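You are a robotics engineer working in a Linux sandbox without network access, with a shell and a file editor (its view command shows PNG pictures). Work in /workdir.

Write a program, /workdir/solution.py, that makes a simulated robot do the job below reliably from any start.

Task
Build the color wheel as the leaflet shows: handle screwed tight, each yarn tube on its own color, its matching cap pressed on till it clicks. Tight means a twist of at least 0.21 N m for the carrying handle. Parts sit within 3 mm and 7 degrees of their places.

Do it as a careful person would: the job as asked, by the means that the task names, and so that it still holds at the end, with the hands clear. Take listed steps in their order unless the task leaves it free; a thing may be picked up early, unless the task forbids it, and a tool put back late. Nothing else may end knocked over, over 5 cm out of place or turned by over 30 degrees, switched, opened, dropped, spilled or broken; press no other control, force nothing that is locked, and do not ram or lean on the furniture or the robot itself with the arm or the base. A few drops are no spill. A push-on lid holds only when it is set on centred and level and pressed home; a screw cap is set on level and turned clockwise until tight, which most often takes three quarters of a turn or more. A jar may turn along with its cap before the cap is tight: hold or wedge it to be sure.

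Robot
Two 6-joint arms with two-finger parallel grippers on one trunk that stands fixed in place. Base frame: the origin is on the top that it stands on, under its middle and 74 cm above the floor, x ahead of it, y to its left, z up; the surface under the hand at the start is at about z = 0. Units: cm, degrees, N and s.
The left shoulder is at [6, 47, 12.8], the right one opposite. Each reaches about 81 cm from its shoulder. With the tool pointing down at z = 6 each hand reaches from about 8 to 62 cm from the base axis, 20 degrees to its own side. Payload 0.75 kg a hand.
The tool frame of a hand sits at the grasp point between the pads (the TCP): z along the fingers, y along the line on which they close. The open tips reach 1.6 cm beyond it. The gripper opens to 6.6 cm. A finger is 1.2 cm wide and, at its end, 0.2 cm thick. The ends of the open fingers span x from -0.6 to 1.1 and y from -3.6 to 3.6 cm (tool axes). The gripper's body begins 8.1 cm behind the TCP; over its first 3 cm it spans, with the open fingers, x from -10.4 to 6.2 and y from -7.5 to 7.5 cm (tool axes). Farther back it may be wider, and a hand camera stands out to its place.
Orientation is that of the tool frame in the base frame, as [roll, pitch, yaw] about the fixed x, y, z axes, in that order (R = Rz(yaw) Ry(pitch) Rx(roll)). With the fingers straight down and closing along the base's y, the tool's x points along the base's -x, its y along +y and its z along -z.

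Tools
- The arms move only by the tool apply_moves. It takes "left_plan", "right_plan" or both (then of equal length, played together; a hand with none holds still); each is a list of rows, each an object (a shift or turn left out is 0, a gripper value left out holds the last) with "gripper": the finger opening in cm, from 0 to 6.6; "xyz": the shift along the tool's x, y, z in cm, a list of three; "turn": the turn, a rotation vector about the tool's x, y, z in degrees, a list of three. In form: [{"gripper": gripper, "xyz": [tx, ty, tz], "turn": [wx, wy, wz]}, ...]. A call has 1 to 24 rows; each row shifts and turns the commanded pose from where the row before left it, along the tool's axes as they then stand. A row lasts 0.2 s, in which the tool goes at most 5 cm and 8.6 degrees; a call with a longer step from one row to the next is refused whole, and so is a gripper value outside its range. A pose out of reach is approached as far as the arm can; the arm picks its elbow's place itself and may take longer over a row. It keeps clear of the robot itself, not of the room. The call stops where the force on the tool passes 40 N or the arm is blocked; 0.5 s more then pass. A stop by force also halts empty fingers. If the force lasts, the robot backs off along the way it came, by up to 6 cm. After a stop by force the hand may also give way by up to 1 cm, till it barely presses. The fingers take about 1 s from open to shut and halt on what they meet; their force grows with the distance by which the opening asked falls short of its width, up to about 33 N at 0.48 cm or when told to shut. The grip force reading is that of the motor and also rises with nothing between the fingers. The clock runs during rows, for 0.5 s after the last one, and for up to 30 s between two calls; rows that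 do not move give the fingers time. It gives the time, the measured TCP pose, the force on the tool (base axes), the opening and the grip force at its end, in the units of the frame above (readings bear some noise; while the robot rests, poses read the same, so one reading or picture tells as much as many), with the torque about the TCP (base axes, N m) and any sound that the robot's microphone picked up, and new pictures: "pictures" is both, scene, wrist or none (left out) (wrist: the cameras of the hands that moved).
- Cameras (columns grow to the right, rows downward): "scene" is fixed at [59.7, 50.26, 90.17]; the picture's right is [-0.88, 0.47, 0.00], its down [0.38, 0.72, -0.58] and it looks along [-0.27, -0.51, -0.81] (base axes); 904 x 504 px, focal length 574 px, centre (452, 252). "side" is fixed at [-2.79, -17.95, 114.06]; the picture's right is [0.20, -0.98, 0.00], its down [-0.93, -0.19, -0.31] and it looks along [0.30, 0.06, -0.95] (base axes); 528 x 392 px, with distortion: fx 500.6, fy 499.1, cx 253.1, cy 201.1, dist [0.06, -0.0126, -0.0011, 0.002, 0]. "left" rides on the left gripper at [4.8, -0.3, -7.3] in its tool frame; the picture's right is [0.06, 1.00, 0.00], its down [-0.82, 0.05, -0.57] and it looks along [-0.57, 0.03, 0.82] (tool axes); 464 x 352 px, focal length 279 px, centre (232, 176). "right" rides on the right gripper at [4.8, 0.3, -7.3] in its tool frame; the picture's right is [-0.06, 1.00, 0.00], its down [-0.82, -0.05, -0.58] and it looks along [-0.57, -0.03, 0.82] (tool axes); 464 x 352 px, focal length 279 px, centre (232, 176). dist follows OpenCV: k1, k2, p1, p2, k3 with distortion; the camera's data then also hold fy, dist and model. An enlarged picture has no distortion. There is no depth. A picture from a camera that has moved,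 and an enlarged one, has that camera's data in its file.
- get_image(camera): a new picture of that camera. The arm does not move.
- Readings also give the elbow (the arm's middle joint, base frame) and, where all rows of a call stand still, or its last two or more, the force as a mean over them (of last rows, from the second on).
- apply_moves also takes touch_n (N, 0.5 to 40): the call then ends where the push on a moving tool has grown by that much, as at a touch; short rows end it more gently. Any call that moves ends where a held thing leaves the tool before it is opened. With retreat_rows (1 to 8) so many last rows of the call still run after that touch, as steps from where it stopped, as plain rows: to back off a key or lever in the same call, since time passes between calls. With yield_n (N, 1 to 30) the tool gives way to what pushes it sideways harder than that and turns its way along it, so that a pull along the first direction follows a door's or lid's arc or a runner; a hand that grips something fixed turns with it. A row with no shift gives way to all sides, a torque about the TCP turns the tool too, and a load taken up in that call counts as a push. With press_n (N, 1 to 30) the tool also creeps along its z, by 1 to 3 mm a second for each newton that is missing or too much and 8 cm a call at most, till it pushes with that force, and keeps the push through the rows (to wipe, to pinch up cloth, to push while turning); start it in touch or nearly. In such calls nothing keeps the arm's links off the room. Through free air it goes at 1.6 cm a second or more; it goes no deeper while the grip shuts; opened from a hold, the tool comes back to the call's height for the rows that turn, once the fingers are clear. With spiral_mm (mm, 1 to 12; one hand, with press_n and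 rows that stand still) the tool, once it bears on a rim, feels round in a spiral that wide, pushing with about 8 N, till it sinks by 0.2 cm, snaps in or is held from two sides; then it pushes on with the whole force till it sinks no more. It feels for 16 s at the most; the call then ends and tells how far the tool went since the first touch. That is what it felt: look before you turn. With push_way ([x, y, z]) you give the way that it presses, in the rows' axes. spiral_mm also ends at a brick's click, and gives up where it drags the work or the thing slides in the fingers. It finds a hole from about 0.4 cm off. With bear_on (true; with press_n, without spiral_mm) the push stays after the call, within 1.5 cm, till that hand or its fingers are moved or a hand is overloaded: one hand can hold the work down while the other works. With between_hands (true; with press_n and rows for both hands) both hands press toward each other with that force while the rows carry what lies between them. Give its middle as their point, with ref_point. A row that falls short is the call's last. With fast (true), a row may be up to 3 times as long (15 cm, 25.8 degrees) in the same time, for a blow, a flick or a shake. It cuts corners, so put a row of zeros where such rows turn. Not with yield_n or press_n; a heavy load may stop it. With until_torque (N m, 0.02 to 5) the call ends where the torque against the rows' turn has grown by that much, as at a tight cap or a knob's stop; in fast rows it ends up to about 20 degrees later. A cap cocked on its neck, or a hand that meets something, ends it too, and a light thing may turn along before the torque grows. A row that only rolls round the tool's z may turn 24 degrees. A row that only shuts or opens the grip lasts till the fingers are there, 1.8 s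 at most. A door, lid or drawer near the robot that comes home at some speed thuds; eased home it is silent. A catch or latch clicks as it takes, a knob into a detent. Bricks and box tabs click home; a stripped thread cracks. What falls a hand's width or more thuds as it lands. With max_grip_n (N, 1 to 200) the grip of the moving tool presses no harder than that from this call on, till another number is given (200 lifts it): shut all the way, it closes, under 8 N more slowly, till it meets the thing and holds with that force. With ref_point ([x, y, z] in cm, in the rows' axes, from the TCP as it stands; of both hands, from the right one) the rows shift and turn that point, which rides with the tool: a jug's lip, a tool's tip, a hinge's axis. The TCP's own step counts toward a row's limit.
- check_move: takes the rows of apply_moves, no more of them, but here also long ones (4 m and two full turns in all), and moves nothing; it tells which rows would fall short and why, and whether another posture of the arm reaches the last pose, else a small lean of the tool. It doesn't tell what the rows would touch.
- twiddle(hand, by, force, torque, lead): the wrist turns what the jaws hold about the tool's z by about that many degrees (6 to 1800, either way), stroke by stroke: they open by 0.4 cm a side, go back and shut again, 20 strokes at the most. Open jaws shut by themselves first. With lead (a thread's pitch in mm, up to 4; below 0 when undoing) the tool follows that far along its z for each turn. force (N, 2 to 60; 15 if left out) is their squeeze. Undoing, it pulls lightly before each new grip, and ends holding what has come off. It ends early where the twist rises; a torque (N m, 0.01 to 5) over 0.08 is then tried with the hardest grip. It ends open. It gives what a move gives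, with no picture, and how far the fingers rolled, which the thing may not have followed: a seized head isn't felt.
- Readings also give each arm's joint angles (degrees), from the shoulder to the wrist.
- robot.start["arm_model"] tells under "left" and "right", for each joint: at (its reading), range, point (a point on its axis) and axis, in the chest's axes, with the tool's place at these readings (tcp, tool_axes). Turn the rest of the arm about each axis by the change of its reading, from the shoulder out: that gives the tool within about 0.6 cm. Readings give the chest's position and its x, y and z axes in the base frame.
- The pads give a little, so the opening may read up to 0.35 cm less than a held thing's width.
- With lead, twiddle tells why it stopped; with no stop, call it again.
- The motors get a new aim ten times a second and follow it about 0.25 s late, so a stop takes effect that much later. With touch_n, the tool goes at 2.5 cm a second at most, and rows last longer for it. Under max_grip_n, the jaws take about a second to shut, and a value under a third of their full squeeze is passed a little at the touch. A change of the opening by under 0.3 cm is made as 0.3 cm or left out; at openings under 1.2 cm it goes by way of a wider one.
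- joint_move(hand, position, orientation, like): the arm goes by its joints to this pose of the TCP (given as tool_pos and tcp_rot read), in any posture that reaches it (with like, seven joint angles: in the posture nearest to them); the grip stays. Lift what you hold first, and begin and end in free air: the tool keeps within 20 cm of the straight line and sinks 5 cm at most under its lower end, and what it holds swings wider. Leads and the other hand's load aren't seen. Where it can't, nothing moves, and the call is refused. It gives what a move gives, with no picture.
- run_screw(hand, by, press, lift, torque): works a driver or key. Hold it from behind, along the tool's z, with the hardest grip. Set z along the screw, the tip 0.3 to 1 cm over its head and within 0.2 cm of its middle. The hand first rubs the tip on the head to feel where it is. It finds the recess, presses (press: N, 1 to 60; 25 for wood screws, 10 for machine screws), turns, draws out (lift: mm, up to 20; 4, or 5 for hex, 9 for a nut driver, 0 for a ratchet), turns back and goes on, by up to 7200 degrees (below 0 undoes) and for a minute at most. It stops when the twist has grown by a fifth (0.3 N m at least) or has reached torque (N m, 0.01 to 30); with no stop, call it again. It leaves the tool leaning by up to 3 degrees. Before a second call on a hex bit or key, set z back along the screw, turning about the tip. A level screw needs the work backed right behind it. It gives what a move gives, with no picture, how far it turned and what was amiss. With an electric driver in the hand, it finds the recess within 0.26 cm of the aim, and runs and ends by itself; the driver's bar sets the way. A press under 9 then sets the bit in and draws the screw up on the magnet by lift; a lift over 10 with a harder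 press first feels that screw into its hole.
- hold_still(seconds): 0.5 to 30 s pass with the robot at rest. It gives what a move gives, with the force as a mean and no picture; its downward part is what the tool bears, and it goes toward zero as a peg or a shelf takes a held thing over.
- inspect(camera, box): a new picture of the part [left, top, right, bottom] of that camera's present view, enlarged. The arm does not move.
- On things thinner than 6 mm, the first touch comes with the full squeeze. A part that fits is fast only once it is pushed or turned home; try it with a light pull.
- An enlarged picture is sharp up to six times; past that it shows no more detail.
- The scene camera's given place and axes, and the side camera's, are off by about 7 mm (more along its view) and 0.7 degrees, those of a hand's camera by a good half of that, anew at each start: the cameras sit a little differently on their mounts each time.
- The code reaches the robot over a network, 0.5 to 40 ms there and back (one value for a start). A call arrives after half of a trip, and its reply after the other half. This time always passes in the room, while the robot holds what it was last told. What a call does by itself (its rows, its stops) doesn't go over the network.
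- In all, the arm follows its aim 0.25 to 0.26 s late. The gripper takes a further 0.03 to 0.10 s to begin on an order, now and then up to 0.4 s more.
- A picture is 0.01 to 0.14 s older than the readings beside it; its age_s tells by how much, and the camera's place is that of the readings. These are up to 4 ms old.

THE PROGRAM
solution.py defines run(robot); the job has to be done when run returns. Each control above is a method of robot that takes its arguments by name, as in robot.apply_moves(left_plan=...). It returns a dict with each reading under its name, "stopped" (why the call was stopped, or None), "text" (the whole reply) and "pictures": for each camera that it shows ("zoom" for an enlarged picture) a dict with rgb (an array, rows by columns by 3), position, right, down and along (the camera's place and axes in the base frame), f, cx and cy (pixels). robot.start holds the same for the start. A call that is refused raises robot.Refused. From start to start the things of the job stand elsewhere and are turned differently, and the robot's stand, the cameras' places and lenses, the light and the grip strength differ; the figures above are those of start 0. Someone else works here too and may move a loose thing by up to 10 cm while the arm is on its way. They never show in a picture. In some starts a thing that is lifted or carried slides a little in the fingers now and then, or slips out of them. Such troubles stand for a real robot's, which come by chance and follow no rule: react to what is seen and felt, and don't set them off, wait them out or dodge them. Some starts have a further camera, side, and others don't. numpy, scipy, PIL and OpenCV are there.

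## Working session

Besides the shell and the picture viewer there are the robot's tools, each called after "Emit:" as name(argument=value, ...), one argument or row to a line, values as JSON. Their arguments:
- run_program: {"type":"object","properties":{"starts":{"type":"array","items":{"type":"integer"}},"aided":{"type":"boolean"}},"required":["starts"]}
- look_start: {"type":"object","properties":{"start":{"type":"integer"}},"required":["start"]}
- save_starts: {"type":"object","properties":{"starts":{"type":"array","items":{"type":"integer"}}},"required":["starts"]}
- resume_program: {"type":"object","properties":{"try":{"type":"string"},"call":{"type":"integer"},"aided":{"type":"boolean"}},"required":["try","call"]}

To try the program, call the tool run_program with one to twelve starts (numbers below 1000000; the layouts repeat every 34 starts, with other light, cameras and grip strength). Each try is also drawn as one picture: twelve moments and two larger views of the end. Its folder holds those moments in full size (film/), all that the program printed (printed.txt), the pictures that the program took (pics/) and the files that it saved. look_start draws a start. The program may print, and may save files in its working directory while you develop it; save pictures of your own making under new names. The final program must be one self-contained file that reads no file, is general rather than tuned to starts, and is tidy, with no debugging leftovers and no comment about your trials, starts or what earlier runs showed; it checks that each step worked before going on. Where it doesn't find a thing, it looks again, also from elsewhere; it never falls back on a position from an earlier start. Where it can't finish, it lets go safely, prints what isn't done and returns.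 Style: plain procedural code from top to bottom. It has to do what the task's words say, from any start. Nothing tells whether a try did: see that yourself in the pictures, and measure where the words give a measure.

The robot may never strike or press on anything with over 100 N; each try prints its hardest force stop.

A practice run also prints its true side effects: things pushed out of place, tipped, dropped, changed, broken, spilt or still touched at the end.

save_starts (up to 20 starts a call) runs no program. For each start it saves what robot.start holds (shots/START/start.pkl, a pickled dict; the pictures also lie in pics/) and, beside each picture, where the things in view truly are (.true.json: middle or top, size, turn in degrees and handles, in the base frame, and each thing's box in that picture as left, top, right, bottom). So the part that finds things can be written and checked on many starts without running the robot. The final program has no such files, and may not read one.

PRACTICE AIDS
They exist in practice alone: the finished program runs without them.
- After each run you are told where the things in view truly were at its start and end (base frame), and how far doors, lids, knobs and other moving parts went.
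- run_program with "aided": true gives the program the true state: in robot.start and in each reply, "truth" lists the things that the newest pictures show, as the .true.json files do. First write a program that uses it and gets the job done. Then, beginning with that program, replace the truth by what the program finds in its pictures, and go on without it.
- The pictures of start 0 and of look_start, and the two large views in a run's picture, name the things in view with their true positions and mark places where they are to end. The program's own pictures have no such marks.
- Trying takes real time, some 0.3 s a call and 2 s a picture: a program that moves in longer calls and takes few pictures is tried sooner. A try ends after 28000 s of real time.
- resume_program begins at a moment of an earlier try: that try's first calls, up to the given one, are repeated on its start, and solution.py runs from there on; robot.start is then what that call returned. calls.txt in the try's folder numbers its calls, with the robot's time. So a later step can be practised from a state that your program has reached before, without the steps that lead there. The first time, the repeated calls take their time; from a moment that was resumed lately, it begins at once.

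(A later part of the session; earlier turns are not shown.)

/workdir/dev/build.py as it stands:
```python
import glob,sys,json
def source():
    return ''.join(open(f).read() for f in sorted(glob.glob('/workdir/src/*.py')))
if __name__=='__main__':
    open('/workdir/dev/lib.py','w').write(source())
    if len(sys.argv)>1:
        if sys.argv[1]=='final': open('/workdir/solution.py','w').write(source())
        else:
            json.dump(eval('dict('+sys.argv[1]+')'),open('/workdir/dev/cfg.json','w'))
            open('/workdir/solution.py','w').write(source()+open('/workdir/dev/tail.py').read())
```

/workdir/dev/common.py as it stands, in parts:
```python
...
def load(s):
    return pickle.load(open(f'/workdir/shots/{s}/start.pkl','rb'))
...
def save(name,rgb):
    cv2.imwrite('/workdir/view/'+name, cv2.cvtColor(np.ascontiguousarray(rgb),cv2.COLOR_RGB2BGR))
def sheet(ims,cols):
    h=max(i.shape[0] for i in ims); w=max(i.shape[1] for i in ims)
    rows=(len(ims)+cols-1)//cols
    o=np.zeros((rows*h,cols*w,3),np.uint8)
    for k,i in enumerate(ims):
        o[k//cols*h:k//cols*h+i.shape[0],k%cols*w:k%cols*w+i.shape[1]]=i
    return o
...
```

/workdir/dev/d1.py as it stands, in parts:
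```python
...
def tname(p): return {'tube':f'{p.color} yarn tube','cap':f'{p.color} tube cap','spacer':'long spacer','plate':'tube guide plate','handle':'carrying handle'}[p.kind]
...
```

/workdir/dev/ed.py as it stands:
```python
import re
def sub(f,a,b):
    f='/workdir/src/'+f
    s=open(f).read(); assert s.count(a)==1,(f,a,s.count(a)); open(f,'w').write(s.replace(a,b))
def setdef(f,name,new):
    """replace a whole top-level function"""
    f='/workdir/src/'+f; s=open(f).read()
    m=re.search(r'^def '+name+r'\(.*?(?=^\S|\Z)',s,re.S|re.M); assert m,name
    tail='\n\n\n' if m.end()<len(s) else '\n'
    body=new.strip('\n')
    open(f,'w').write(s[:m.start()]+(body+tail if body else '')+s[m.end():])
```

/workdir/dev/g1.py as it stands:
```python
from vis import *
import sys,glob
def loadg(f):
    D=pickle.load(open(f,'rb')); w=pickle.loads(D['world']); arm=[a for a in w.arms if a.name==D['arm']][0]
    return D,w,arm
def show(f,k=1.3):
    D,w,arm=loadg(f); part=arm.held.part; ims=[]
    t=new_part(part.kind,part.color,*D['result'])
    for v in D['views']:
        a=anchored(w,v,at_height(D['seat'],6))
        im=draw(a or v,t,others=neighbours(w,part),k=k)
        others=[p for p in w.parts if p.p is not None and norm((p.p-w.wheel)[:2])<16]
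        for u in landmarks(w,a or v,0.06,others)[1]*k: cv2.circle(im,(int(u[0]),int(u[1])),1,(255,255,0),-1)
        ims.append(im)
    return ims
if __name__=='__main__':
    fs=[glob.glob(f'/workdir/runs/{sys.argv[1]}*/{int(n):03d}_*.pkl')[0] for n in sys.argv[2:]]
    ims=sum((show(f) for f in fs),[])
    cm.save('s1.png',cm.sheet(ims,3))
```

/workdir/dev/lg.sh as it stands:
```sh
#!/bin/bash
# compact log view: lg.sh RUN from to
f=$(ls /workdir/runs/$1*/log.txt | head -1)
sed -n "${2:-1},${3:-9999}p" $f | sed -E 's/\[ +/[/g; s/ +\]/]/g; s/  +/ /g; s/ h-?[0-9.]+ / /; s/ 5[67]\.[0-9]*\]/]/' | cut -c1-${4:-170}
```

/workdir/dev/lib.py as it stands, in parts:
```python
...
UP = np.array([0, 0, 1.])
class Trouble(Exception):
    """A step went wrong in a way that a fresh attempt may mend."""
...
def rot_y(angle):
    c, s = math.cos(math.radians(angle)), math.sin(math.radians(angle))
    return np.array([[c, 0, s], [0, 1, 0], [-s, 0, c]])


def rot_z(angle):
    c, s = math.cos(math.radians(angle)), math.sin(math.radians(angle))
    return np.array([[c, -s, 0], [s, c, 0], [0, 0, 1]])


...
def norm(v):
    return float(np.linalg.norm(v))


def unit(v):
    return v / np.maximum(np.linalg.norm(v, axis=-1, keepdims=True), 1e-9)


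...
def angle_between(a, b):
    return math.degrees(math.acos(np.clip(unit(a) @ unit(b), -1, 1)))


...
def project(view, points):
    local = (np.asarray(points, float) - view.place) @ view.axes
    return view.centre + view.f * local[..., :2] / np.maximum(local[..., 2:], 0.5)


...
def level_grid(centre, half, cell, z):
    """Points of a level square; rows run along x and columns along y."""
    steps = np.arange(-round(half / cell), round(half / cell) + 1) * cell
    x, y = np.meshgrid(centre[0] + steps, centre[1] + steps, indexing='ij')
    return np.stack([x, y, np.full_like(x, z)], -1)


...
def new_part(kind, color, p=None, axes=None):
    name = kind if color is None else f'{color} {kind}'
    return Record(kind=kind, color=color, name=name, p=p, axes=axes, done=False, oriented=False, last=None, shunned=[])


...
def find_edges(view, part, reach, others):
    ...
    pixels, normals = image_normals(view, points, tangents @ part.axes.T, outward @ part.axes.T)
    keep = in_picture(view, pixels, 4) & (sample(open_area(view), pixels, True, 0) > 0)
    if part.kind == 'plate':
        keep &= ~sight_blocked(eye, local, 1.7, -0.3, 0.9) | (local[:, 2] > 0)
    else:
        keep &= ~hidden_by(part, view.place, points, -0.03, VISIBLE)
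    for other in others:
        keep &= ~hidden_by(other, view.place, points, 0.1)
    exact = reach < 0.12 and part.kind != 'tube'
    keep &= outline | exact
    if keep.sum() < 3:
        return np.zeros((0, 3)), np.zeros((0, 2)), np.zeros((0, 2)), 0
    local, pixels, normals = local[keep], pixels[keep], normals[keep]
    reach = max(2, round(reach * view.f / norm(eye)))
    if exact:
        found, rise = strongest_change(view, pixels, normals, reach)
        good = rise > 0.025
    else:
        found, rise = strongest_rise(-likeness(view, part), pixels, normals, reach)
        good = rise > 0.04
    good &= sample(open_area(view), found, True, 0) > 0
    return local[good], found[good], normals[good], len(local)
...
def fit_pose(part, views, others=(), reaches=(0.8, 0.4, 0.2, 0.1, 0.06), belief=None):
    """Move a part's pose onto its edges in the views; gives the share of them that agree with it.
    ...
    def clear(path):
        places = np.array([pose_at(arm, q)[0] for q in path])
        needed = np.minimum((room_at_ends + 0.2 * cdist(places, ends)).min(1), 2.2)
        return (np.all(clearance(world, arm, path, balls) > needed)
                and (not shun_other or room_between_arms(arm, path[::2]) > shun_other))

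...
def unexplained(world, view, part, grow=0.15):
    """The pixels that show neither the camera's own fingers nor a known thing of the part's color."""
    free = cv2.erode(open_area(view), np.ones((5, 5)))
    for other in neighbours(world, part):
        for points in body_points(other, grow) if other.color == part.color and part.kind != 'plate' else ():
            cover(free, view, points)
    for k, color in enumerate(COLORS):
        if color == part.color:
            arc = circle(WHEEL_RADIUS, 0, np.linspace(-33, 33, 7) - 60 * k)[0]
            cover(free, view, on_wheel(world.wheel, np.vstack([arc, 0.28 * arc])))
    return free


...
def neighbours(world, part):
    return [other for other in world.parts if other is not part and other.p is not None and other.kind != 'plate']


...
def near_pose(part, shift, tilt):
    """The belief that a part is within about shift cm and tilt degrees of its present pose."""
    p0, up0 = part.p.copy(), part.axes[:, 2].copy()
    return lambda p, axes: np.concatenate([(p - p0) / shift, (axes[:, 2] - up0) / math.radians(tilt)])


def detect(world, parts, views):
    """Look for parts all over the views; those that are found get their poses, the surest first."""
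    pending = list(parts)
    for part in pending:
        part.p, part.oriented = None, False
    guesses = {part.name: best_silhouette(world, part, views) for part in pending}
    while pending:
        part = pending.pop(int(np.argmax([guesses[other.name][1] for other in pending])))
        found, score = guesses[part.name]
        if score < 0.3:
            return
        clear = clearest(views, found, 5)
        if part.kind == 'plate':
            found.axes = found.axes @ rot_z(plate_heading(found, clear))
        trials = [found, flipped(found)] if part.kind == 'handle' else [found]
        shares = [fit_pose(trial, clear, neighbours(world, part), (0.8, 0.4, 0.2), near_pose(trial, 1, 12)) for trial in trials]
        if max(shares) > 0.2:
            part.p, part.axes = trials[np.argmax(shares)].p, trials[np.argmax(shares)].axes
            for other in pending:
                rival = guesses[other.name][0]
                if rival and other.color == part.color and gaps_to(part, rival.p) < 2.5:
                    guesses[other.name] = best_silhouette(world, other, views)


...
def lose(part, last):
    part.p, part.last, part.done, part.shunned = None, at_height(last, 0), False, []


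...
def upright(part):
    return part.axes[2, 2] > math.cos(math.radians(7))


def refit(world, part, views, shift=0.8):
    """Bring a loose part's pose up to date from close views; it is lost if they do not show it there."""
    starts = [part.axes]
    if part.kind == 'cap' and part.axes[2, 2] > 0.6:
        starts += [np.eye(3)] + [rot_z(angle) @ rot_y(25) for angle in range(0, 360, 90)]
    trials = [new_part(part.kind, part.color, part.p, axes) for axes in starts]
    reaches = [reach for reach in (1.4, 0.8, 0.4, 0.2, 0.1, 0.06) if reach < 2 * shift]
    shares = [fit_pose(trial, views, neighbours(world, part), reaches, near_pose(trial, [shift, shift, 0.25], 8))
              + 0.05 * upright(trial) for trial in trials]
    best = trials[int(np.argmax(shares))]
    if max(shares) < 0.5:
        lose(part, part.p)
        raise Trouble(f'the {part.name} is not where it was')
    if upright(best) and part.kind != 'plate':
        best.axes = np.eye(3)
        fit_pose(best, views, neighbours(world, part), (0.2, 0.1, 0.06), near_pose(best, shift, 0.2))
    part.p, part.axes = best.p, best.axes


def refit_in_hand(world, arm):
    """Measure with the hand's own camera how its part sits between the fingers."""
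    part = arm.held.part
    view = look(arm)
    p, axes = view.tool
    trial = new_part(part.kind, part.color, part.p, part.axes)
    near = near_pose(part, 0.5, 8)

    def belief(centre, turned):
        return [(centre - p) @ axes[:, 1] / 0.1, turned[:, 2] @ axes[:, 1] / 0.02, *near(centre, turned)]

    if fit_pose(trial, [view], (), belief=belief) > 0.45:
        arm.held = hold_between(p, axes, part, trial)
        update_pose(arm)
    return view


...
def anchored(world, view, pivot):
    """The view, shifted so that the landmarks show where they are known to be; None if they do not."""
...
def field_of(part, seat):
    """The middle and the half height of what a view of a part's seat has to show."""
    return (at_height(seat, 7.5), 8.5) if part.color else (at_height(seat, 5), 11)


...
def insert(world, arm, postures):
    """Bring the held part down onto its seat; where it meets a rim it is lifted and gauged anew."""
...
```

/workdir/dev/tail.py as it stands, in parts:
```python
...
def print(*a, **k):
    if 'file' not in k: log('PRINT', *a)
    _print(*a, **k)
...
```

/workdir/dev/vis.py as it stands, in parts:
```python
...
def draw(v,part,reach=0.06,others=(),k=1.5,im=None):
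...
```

```bash
cd /workdir/runs/024_start0; /workdir/dev/lg.sh 024 176 211 | grep -v "grip .* [45]\.[0-9] ->" | grep -v "gauge\|lined" | tail -16; cat > /workdir/dev/r1.py <<'E'
from g1 import *
def refits(run):
    for f in sorted(glob.glob(f'/workdir/runs/{run}*/*_refit.pkl')):
        D=pickle.load(open(f,'rb')); w=pickle.loads(D['world']); p=[x for x in w.parts if x.name==D['part']][0]
        yield f,D,w,p
if __name__=='__main__':
    ims=[]
    for f,D,w,p in refits(sys.argv[1]):
        if int(f.split('/')[-1][:3]) in map(int,sys.argv[2:]):
            try: refit(w,p,D['views'],*D['args'])
            except Trouble: ims.append(D['views'][0].rgb); continue
            ims.append(draw(D['views'][0],p,others=neighbours(w,p),k=1))
    cm.save('s1.png',cm.sheet(ims,4))
E
python - <<'E'
import sys; sys.path.insert(0,'/workdir/dev')
from r1 import *
print([(f.split('/')[-1][:3],p.name) for f,D,w,p in refits('024')])
E
```

```text
[514 652s] lowered [0.06 0.07 0.63] F [0.8 -1.4 5.2] blue tube [20.07 2.08 4.58]
[516 655s] PLAN 0.7s blue tube 
 take right c0.0 lean-0 p[20.07 2.08 4.58] w4.9 q[74. 34. 66. -0. 80. 25.] 
 seat right c0.1 lean-0 p[19.92 -13.68 5.75] w4.9 q[68. 6. 108. 0. 66. 38.]
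[519 662s] PRINT blue tube: the blue tube is not where it was
[528 676s] detect 0.1s 
 blue tube [22.01 2. 2.] up[39.88 -40.42 7.64] T[22.3, 1.9, 1.8] t83
[530 678s] refit blue tube [22.05 1.97 1.97] up[39.19 -40.95 8.37] T[22.3, 1.9, 1.8] t83 sh0.89 d[0.04 -0.03 -0.03]
[530 678s] evidence 1.62
[532 680s] refit blue tube [22.14 1.97 1.79] up[39.66 -40.97 5.66] T[22.3, 1.9, 1.8] t83 sh0.92 d[0.08 -0. -0.18]
[532 680s] evidence 1.22
[532 680s] PLAN 1.1s blue tube 
 take right c1.4 lean-90 p[22.14 1.97 1.79] w4.9 q[74. 41. 66. -5. 76. -59.] 
 put right c0.1 lean-90 p[42. -12. 1.25] w4.9 q[44. 36. 75. 0. 68. -1.]
[535 688s] refit blue tube [21.86 2. 1.7] up[39.62 -40.27 9.59] T[22.3, 1.9, 1.8] t83 sh0.99 d[-0.27 0.03 -0.09]
[537 689s] refit blue tube [21.88 1.99 1.72] up[39.7 -40.07 10.08] T[22.3, 1.9, 1.8] t83 sh0.98 d[0.02 -0.01 0.02]
[('001', 'spacer'), ('002', 'spacer'), ('005', 'plate'), ('006', 'plate'), ('009', 'handle'), ('010', 'handle'), ('011', 'handle'), ('012', 'handle'), ('013', 'handle'), ('014', 'handle'), ('015', 'handle'), ('016', 'handle'), ('017', 'handle'), ('018', 'handle'), ('019', 'handle'), ('020', 'handle'), ('021', 'handle'), ('024', 'red tube'), ('025', 'red tube'), ('026', 'red tube'), ('027', 'red tube'), ('028', 'red tube'), ('031', 'orange tube'), ('032', 'orange tube'), ('035', 'yellow tube'), ('036', 'yellow tube'), ('037', 'yellow tube'), ('038', 'yellow tube'), ('041', 'purple tube'), ('042', 'purple tube'), ('046', 'blue tube'), ('047', 'blue tube'), ('048', 'blue tube'), ('049', 'blue tube'), ('050', 'blue tube'), ('051', 'blue tube'), ('052', 'blue tube'), ('053', 'blue tube'), ('054', 'blue tube'), ('055', 'blue tube'), ('056', 'blue tube'), ('059', 'green tube'), ('060', 'green tube'), ('061', 'green tube'), ('062', 'green tube'), ('063',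 'green tube')]
```

```bash
cd /workdir/dev; python r1.py 024 1 10 31 46 59 60 62 63 && ./lg.sh 024 176 211 | grep -B9 "^\[514"
```

```text
[494 631s] grip left 4.9 -> 4.87
[498 635s] MEASURED purple tube [20.7 -7.47 5.72] up[0.06 -0.76] T[20.8, -7.6, 5.8] t0 sh0.46 off[-0.04 0.07 -0.03]
[498 635s] PLAN 0.3s blue tube 
 take left c0.0 lean-0 p[32.35 24.49 5.7] w4.9 q[-39. 1. 114. -2. 62. 34.] 
 put left c0.0 lean-0 p[20. 2. 4.75] w4.9 q[-73. 26. 79. 0. 74. 2.]
[500 637s] refit blue tube [32.58 23.81 5.66] up[-5.07 13.28 55.51] T[32.4, 24.6, 5.6] t0 sh0.83 d[0.23 -0.69 -0.04]
[502 639s] refit blue tube [32.62 23.86 5.57] up[-7.1 14.1 55.08] T[32.4, 24.6, 5.6] t0 sh0.86 d[0.05 0.05 -0.09]
[505 642s] grip left 0 -> 2.38
[508 647s] inhand blue tube [19.63 2.35 8.06] up[-0.7 -1.8] T[19.5, 2.9, 8.3] t16 sh0.69 d[0.22 -0. -0.03] 1.6
[514 652s] lowered [0.06 0.07 0.63] F [0.8 -1.4 5.2] blue tube [20.07 2.08 4.58]
```

View /workdir/view/s1.png

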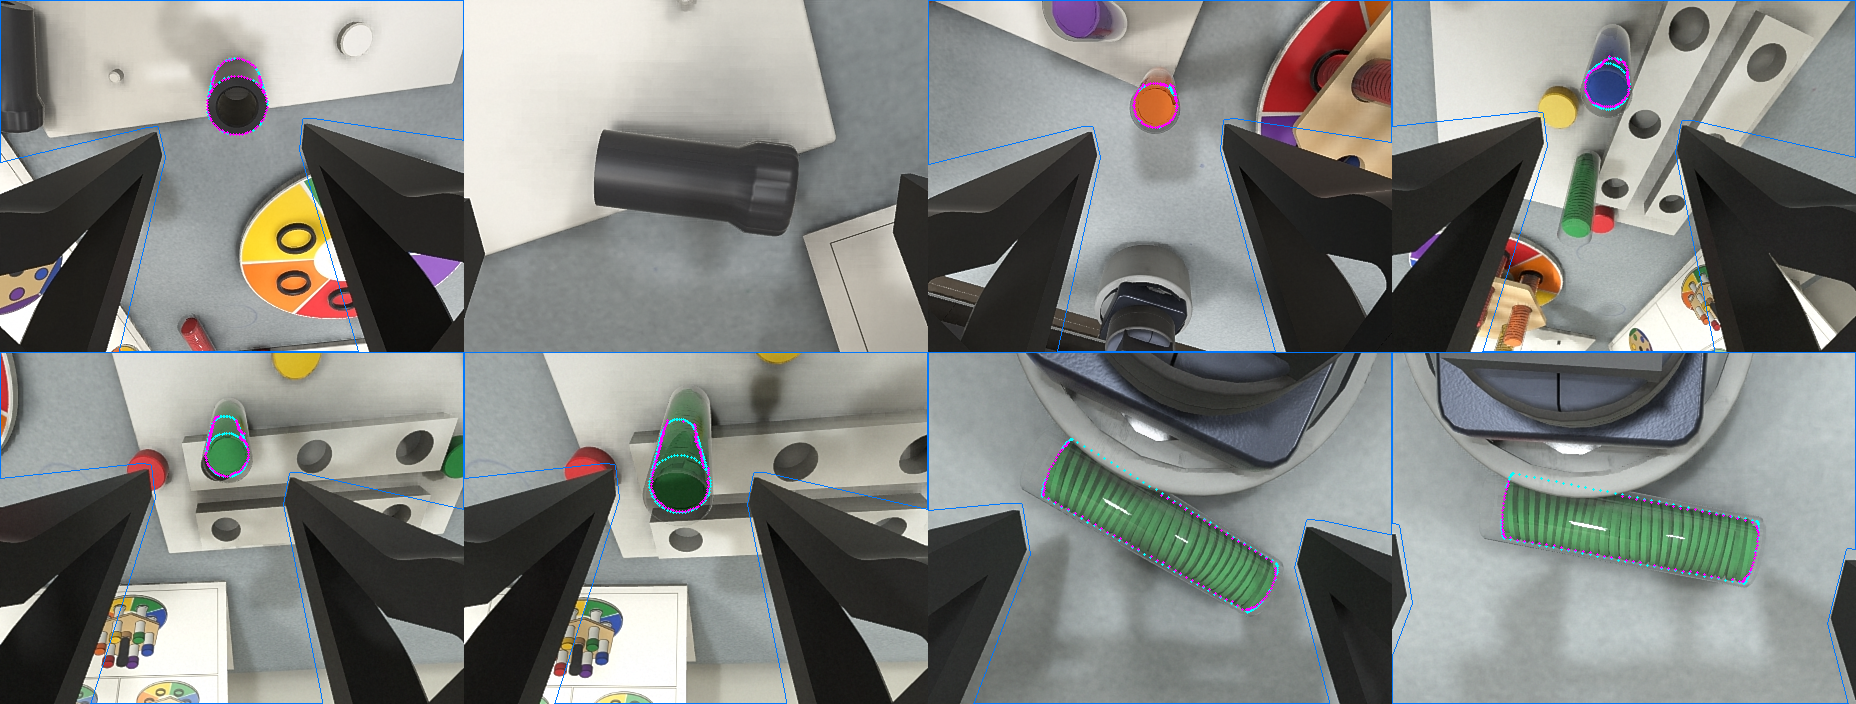

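```bash
cd /workdir/dev; cat > /tmp/e.py <<'E'
import sys; sys.path.insert(0,'/workdir/dev')
from ed import *
sub('30_camera.py',"np.full_like(x, z)","np.full(x.shape, float(z))")
sub('50_parts.py',"""    exact = reach < 0.12 and part.kind != 'tube'
    keep &= outline | exact
    if keep.sum() < 3:
        return np.zeros((0, 3)), np.zeros((0, 2)), np.zeros((0, 2)), 0
    local, pixels, normals = local[keep], pixels[keep], normals[keep]
""","""    if part.kind == 'tube':     # at a grazing angle the wall mirrors and hides the yarn
        keep &= (np.abs(unit(eye - local)[:, 2]) < 0.88) | (local[:, 2] * np.sign(eye[2]) > 3.3)
    exact = reach < 0.12 and part.kind != 'tube'
    keep &= outline | (exact and part.kind in ('cap', 'plate'))
    if keep.sum() < 3:
        return np.zeros((0, 3)), np.zeros((0, 2)), np.zeros((0, 2)), 0
    local, pixels, normals = local[keep], pixels[keep], normals[keep]
""")
sub('65_find.py',"if other is not part and other.p is not None and other.kind != 'plate']","if other is not part and other.p is not None]")
sub('65_find.py',"if other.color == part.color and part.kind != 'plate' else ()","if other.color == part.color and 'plate' not in (part.kind, other.kind) else ()")
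sub('65_find.py',"""            part.p, part.axes = trials[np.argmax(shares)].p, trials[np.argmax(shares)].axes
""","""            part.p, part.axes = trials[np.argmax(shares)].p, trials[np.argmax(shares)].axes
            if part.kind not in ('cap', 'plate') and abs(part.axes[2, 2]) > 0.95:
                part.axes = np.eye(3)
""")
setdef('68_check.py','refit','''
def refit(world, part, views, shift=0.8):
    """Bring a loose part's pose up to date from close views; it is lost if they do not show it there."""
    starts = [(part.axes, 3)]
    if part.kind == 'cap' and part.axes[2, 2] > 0.6 and shift > 0.5:
        starts = [(np.eye(3), 0.2), (part.axes, 8)] + [(rot_z(angle) @ rot_y(25), 8) for angle in range(0, 360, 90)]
    elif part.kind != 'plate' and upright(part):
        starts = [(np.eye(3), 0.2)]
    reaches = [reach for reach in (1.4, 0.8, 0.4, 0.2, 0.1, 0.06) if reach < 2 * shift]
    trials, shares = [new_part(part.kind, part.color, part.p, axes) for axes, _ in starts], []
    for trial, (_, tilt) in zip(trials, starts):
        belief = near_pose(trial, [shift, shift, 0.25], tilt)
        shares.append(fit_pose(trial, views, neighbours(world, part), reaches, belief) + 0.08 * (tilt < 1))
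    if max(shares) < 0.5:
        lose(part, part.p)
        raise Trouble(f'the {part.name} is not where it was')
    part.p, part.axes = trials[np.argmax(shares)].p, trials[np.argmax(shares)].axes
''')
sub('68_check.py',"near = near_pose(part, 0.5, 8)","near = near_pose(part, 0.5, 3)")
E
python /tmp/e.py; python build.py; cat > r2.py <<'E'
from r1 import *
from d1 import tname
import lib
_f=lib.fit_pose; S=[]
def fp(*a,**k): S.append(_f(*a,**k)); return S[-1]
lib.fit_pose=fp
for f,D,w,p in refits(sys.argv[1]):
    t=D['truth'].get(tname(p)); S.clear(); p0=p.p
    if len(sys.argv)>2 and p.kind not in sys.argv[2]: continue
    if t and t['tilt']<3 and p.kind!='plate' and p.kind!='cap': p.axes=np.eye(3)
    try: refit(w,p,D['views'],*D['args'])
    except Trouble: print(f[-20:-10],p.name,'LOST',np.round(S,2),t and t['centre']-p0); continue
    if t: print(f[-20:-10],p.name,'2nd' if D['args'] else '   ',p.p-t['centre'],f"{angle_between(p.axes[:,2],UP):.0f}/{t['tilt']}",np.round(S,2))
E
python r2.py 024 | cut -c7-; cat > g2.py <<'E'
from g1 import *
from d1 import tname
import lib
_l=lib.landmarks; S=[]
def lm(*a): r=_l(*a); S.append((a[1],r)); return r
lib.landmarks=lm
for f in sorted(glob.glob(f'/workdir/runs/{sys.argv[1]}*/*_gauge.pkl')):
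    D,w,arm=loadg(f); part=arm.held.part; o=[]
    for k,v in enumerate(D['views']):
        S.clear(); a=anchored(w,v,field_of(part,D['seat'])[0]); vv,(P,F,N)=S[-1]
        m=np.abs(((project(a or vv,P)-F)*N).sum(1))*norm(v.place-D['seat'])/v.f; low=P[:,2]<2
        o.append(f"{'ok' if a else 'NO'} {low.sum():3d}/{np.mean(m[low]<0.07) if low.any() else 0:.2f} {(~low).sum():3d}/{np.mean(m[~low]<0.07) if (~low).any() else 0:.2f}")
    print(f[-13:-10],part.name[:8].ljust(8),' | '.join(o))
E
python g2.py 024
```

```text
/001 spacer     [-0.1   0.1   0.09] 0/0 [0.72]
/002 spacer 2nd [-0.03  0.21 -0.23] 0/0 [0.92]
/005 plate     [ 0.17  0.11 -0.05] 4/5 [0.91]
/006 plate 2nd [ 0.23  0.09 -0.14] 4/5 [0.86]
/009 handle     [ 0.04  0.14 -0.05] 87/87 [0.57]
/010 handle LOST [0.45] [-0.04 -0.14  0.05]
/011 handle     [-0.02  0.2  -0.14] 86/87 [0.57]
/012 handle     [ 0.08  0.31 -0.24] 89/87 [0.61]
/013 handle 2nd [ 0.1   0.36 -0.26] 88/87 [0.66]
/014 handle     [ 0.06  0.17 -0.39] 93/95 [0.67]
/015 handle 2nd [ 0.27  0.13 -0.39] 88/95 [0.61]
/016 handle     [0.15 0.06 0.04] 95/95 [0.56]
/017 handle     [0.14 0.16 0.01] 96/95 [0.52]
/018 handle     [0.27 0.17 0.18] 92/95 [0.59]
/019 handle 2nd [ 0.17  0.15 -0.12] 95/95 [0.52]
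/020 handle     [ 0.18  0.1  -0.01] 0/0 [0.76]
/021 handle 2nd [ 0.28  0.03 -0.32] 0/0 [0.83]
/024 red tube     [-0.15  0.54  0.27] 90/90 [0.92]
/025 red tube     [-0.27  0.17  0.15] 89/90 [0.92]
/026 red tube 2nd [-0.24  0.26  0.06] 89/90 [0.81]
/027 red tube     [0.08 0.2  0.09] 0/0 [1.]
/028 red tube 2nd [ 0.09  0.17 -0.04] 0/0 [1.]
/031 orange tube     [-0.32  0.02  0.14] 0/0 [1.]
/032 orange tube 2nd [-0.44  0.05 -0.21] 0/0 [1.]
/035 yellow tube     [-0.2   0.04  0.34] 0/0 [1.]
/036 yellow tube 2nd [-0.16  0.08  0.08] 0/0 [0.9]
/037 yellow tube     [-0.33  0.02  0.11] 0/0 [1.]
/038 yellow tube 2nd [-0.32 -0.05 -0.1 ] 0/0 [1.]
/041 purple tube     [-0.18  0.08 -0.03] 0/0 [0.9]
/042 purple tube 2nd [ 0.07 -0.5  -0.84] 0/0 [0.9]
/046 blue tube     [-0.2   0.18  0.02] 0/0 [1.]
/047 blue tube LOST [0.4] [-0.18  0.79 -0.06]
/048 blue tube     [-3.72 -0.19  2.98] 0/83 [0.52]
/049 blue tube     [-0.25  0.07  0.17] 81/83 [0.9]
/050 blue tube     [-0.17  0.07 -0.01] 83/83 [0.93]
/051 blue tube     [-0.4   0.06 -0.06] 81/83 [0.99]
/052 blue tube 2nd [-0.42  0.09 -0.08] 80/83 [0.98]
/053 blue tube     [-0.16  0.14  0.04] 92/90 [0.93]
/054 blue tube 2nd [-0.2   0.21 -0.09] 93/90 [0.94]
/055 blue tube     [0.02 0.19 0.13] 0/0 [1.]
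/056 blue tube 2nd [ 0.13  0.25 -0.2 ] 0/0 [0.9]
/059 green tube     [-0.16  0.02  0.12] 0/0 [1.]
/060 green tube LOST [0.3] [-0.37  0.14 -0.11]
/061 green tube LOST [0.] [-14.04  -0.48  -3.43]
/062 green tube     [-0.14  0.18  0.06] 92/90 [0.81]
/063 green tube     [-0.24  0.16  0.41] 91/90 [0.78]
003 spacer   ok 204/1.00   0/0.00 | ok 217/1.00   0/0.00 | ok 102/0.88   0/0.00
004 spacer   ok 215/0.99   0/0.00 | ok 208/0.99   0/0.00 | ok  96/0.92   0/0.00
007 plate    ok 197/1.00   0/0.00 | ok 120/1.00   0/0.00
008 plate    ok  94/1.00   0/0.00 | ok 177/0.99   0/0.00
022 handle   ok  42/0.88 220/1.00 | ok  43/0.86 218/0.99 | ok   0/0.00 104/0.98
023 handle   ok  43/0.88 213/1.00 | ok  41/0.90 211/1.00 | ok   0/0.00  94/1.00
029 red tube ok  77/0.99 176/1.00 | ok  33/0.82 155/1.00 | ok   0/0.00  95/0.99
030 red tube ok  33/0.82 141/1.00 | ok  77/0.99 171/1.00 | ok   0/0.00  78/1.00
033 orange t ok  25/0.88  95/0.98 | ok   0/0.00 102/0.99 | ok   0/0.00  65/0.95
034 orange t ok   0/0.00  89/0.98 | ok  26/0.88  83/1.00 | ok   0/0.00  60/0.95
039 yellow t ok   6/1.00  55/1.00 | ok  35/1.00  70/1.00 | NO   0/0.00  32/0.53
040 yellow t ok  35/1.00  62/1.00 | ok   5/1.00  47/1.00 | NO   0/0.00  27/0.52
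043 purple t ok   0/0.00 101/1.00 | ok  21/0.86 105/0.99 | ok   7/1.00  57/0.98
044 purple t ok  22/0.95  96/0.95 | ok   0/0.00  90/1.00 | ok   3/1.00  58/1.00
045 purple t ok   0/0.00  93/0.99 | ok  21/0.95  98/0.96 | ok   3/0.67  51/1.00
057 blue tub ok   0/0.00  60/1.00 | ok  16/1.00  76/0.96 | ok  29/1.00  57/1.00
058 blue tub ok  17/1.00  72/0.93 | NO   0/0.00  33/0.48 | ok  23/1.00  54/0.98
```

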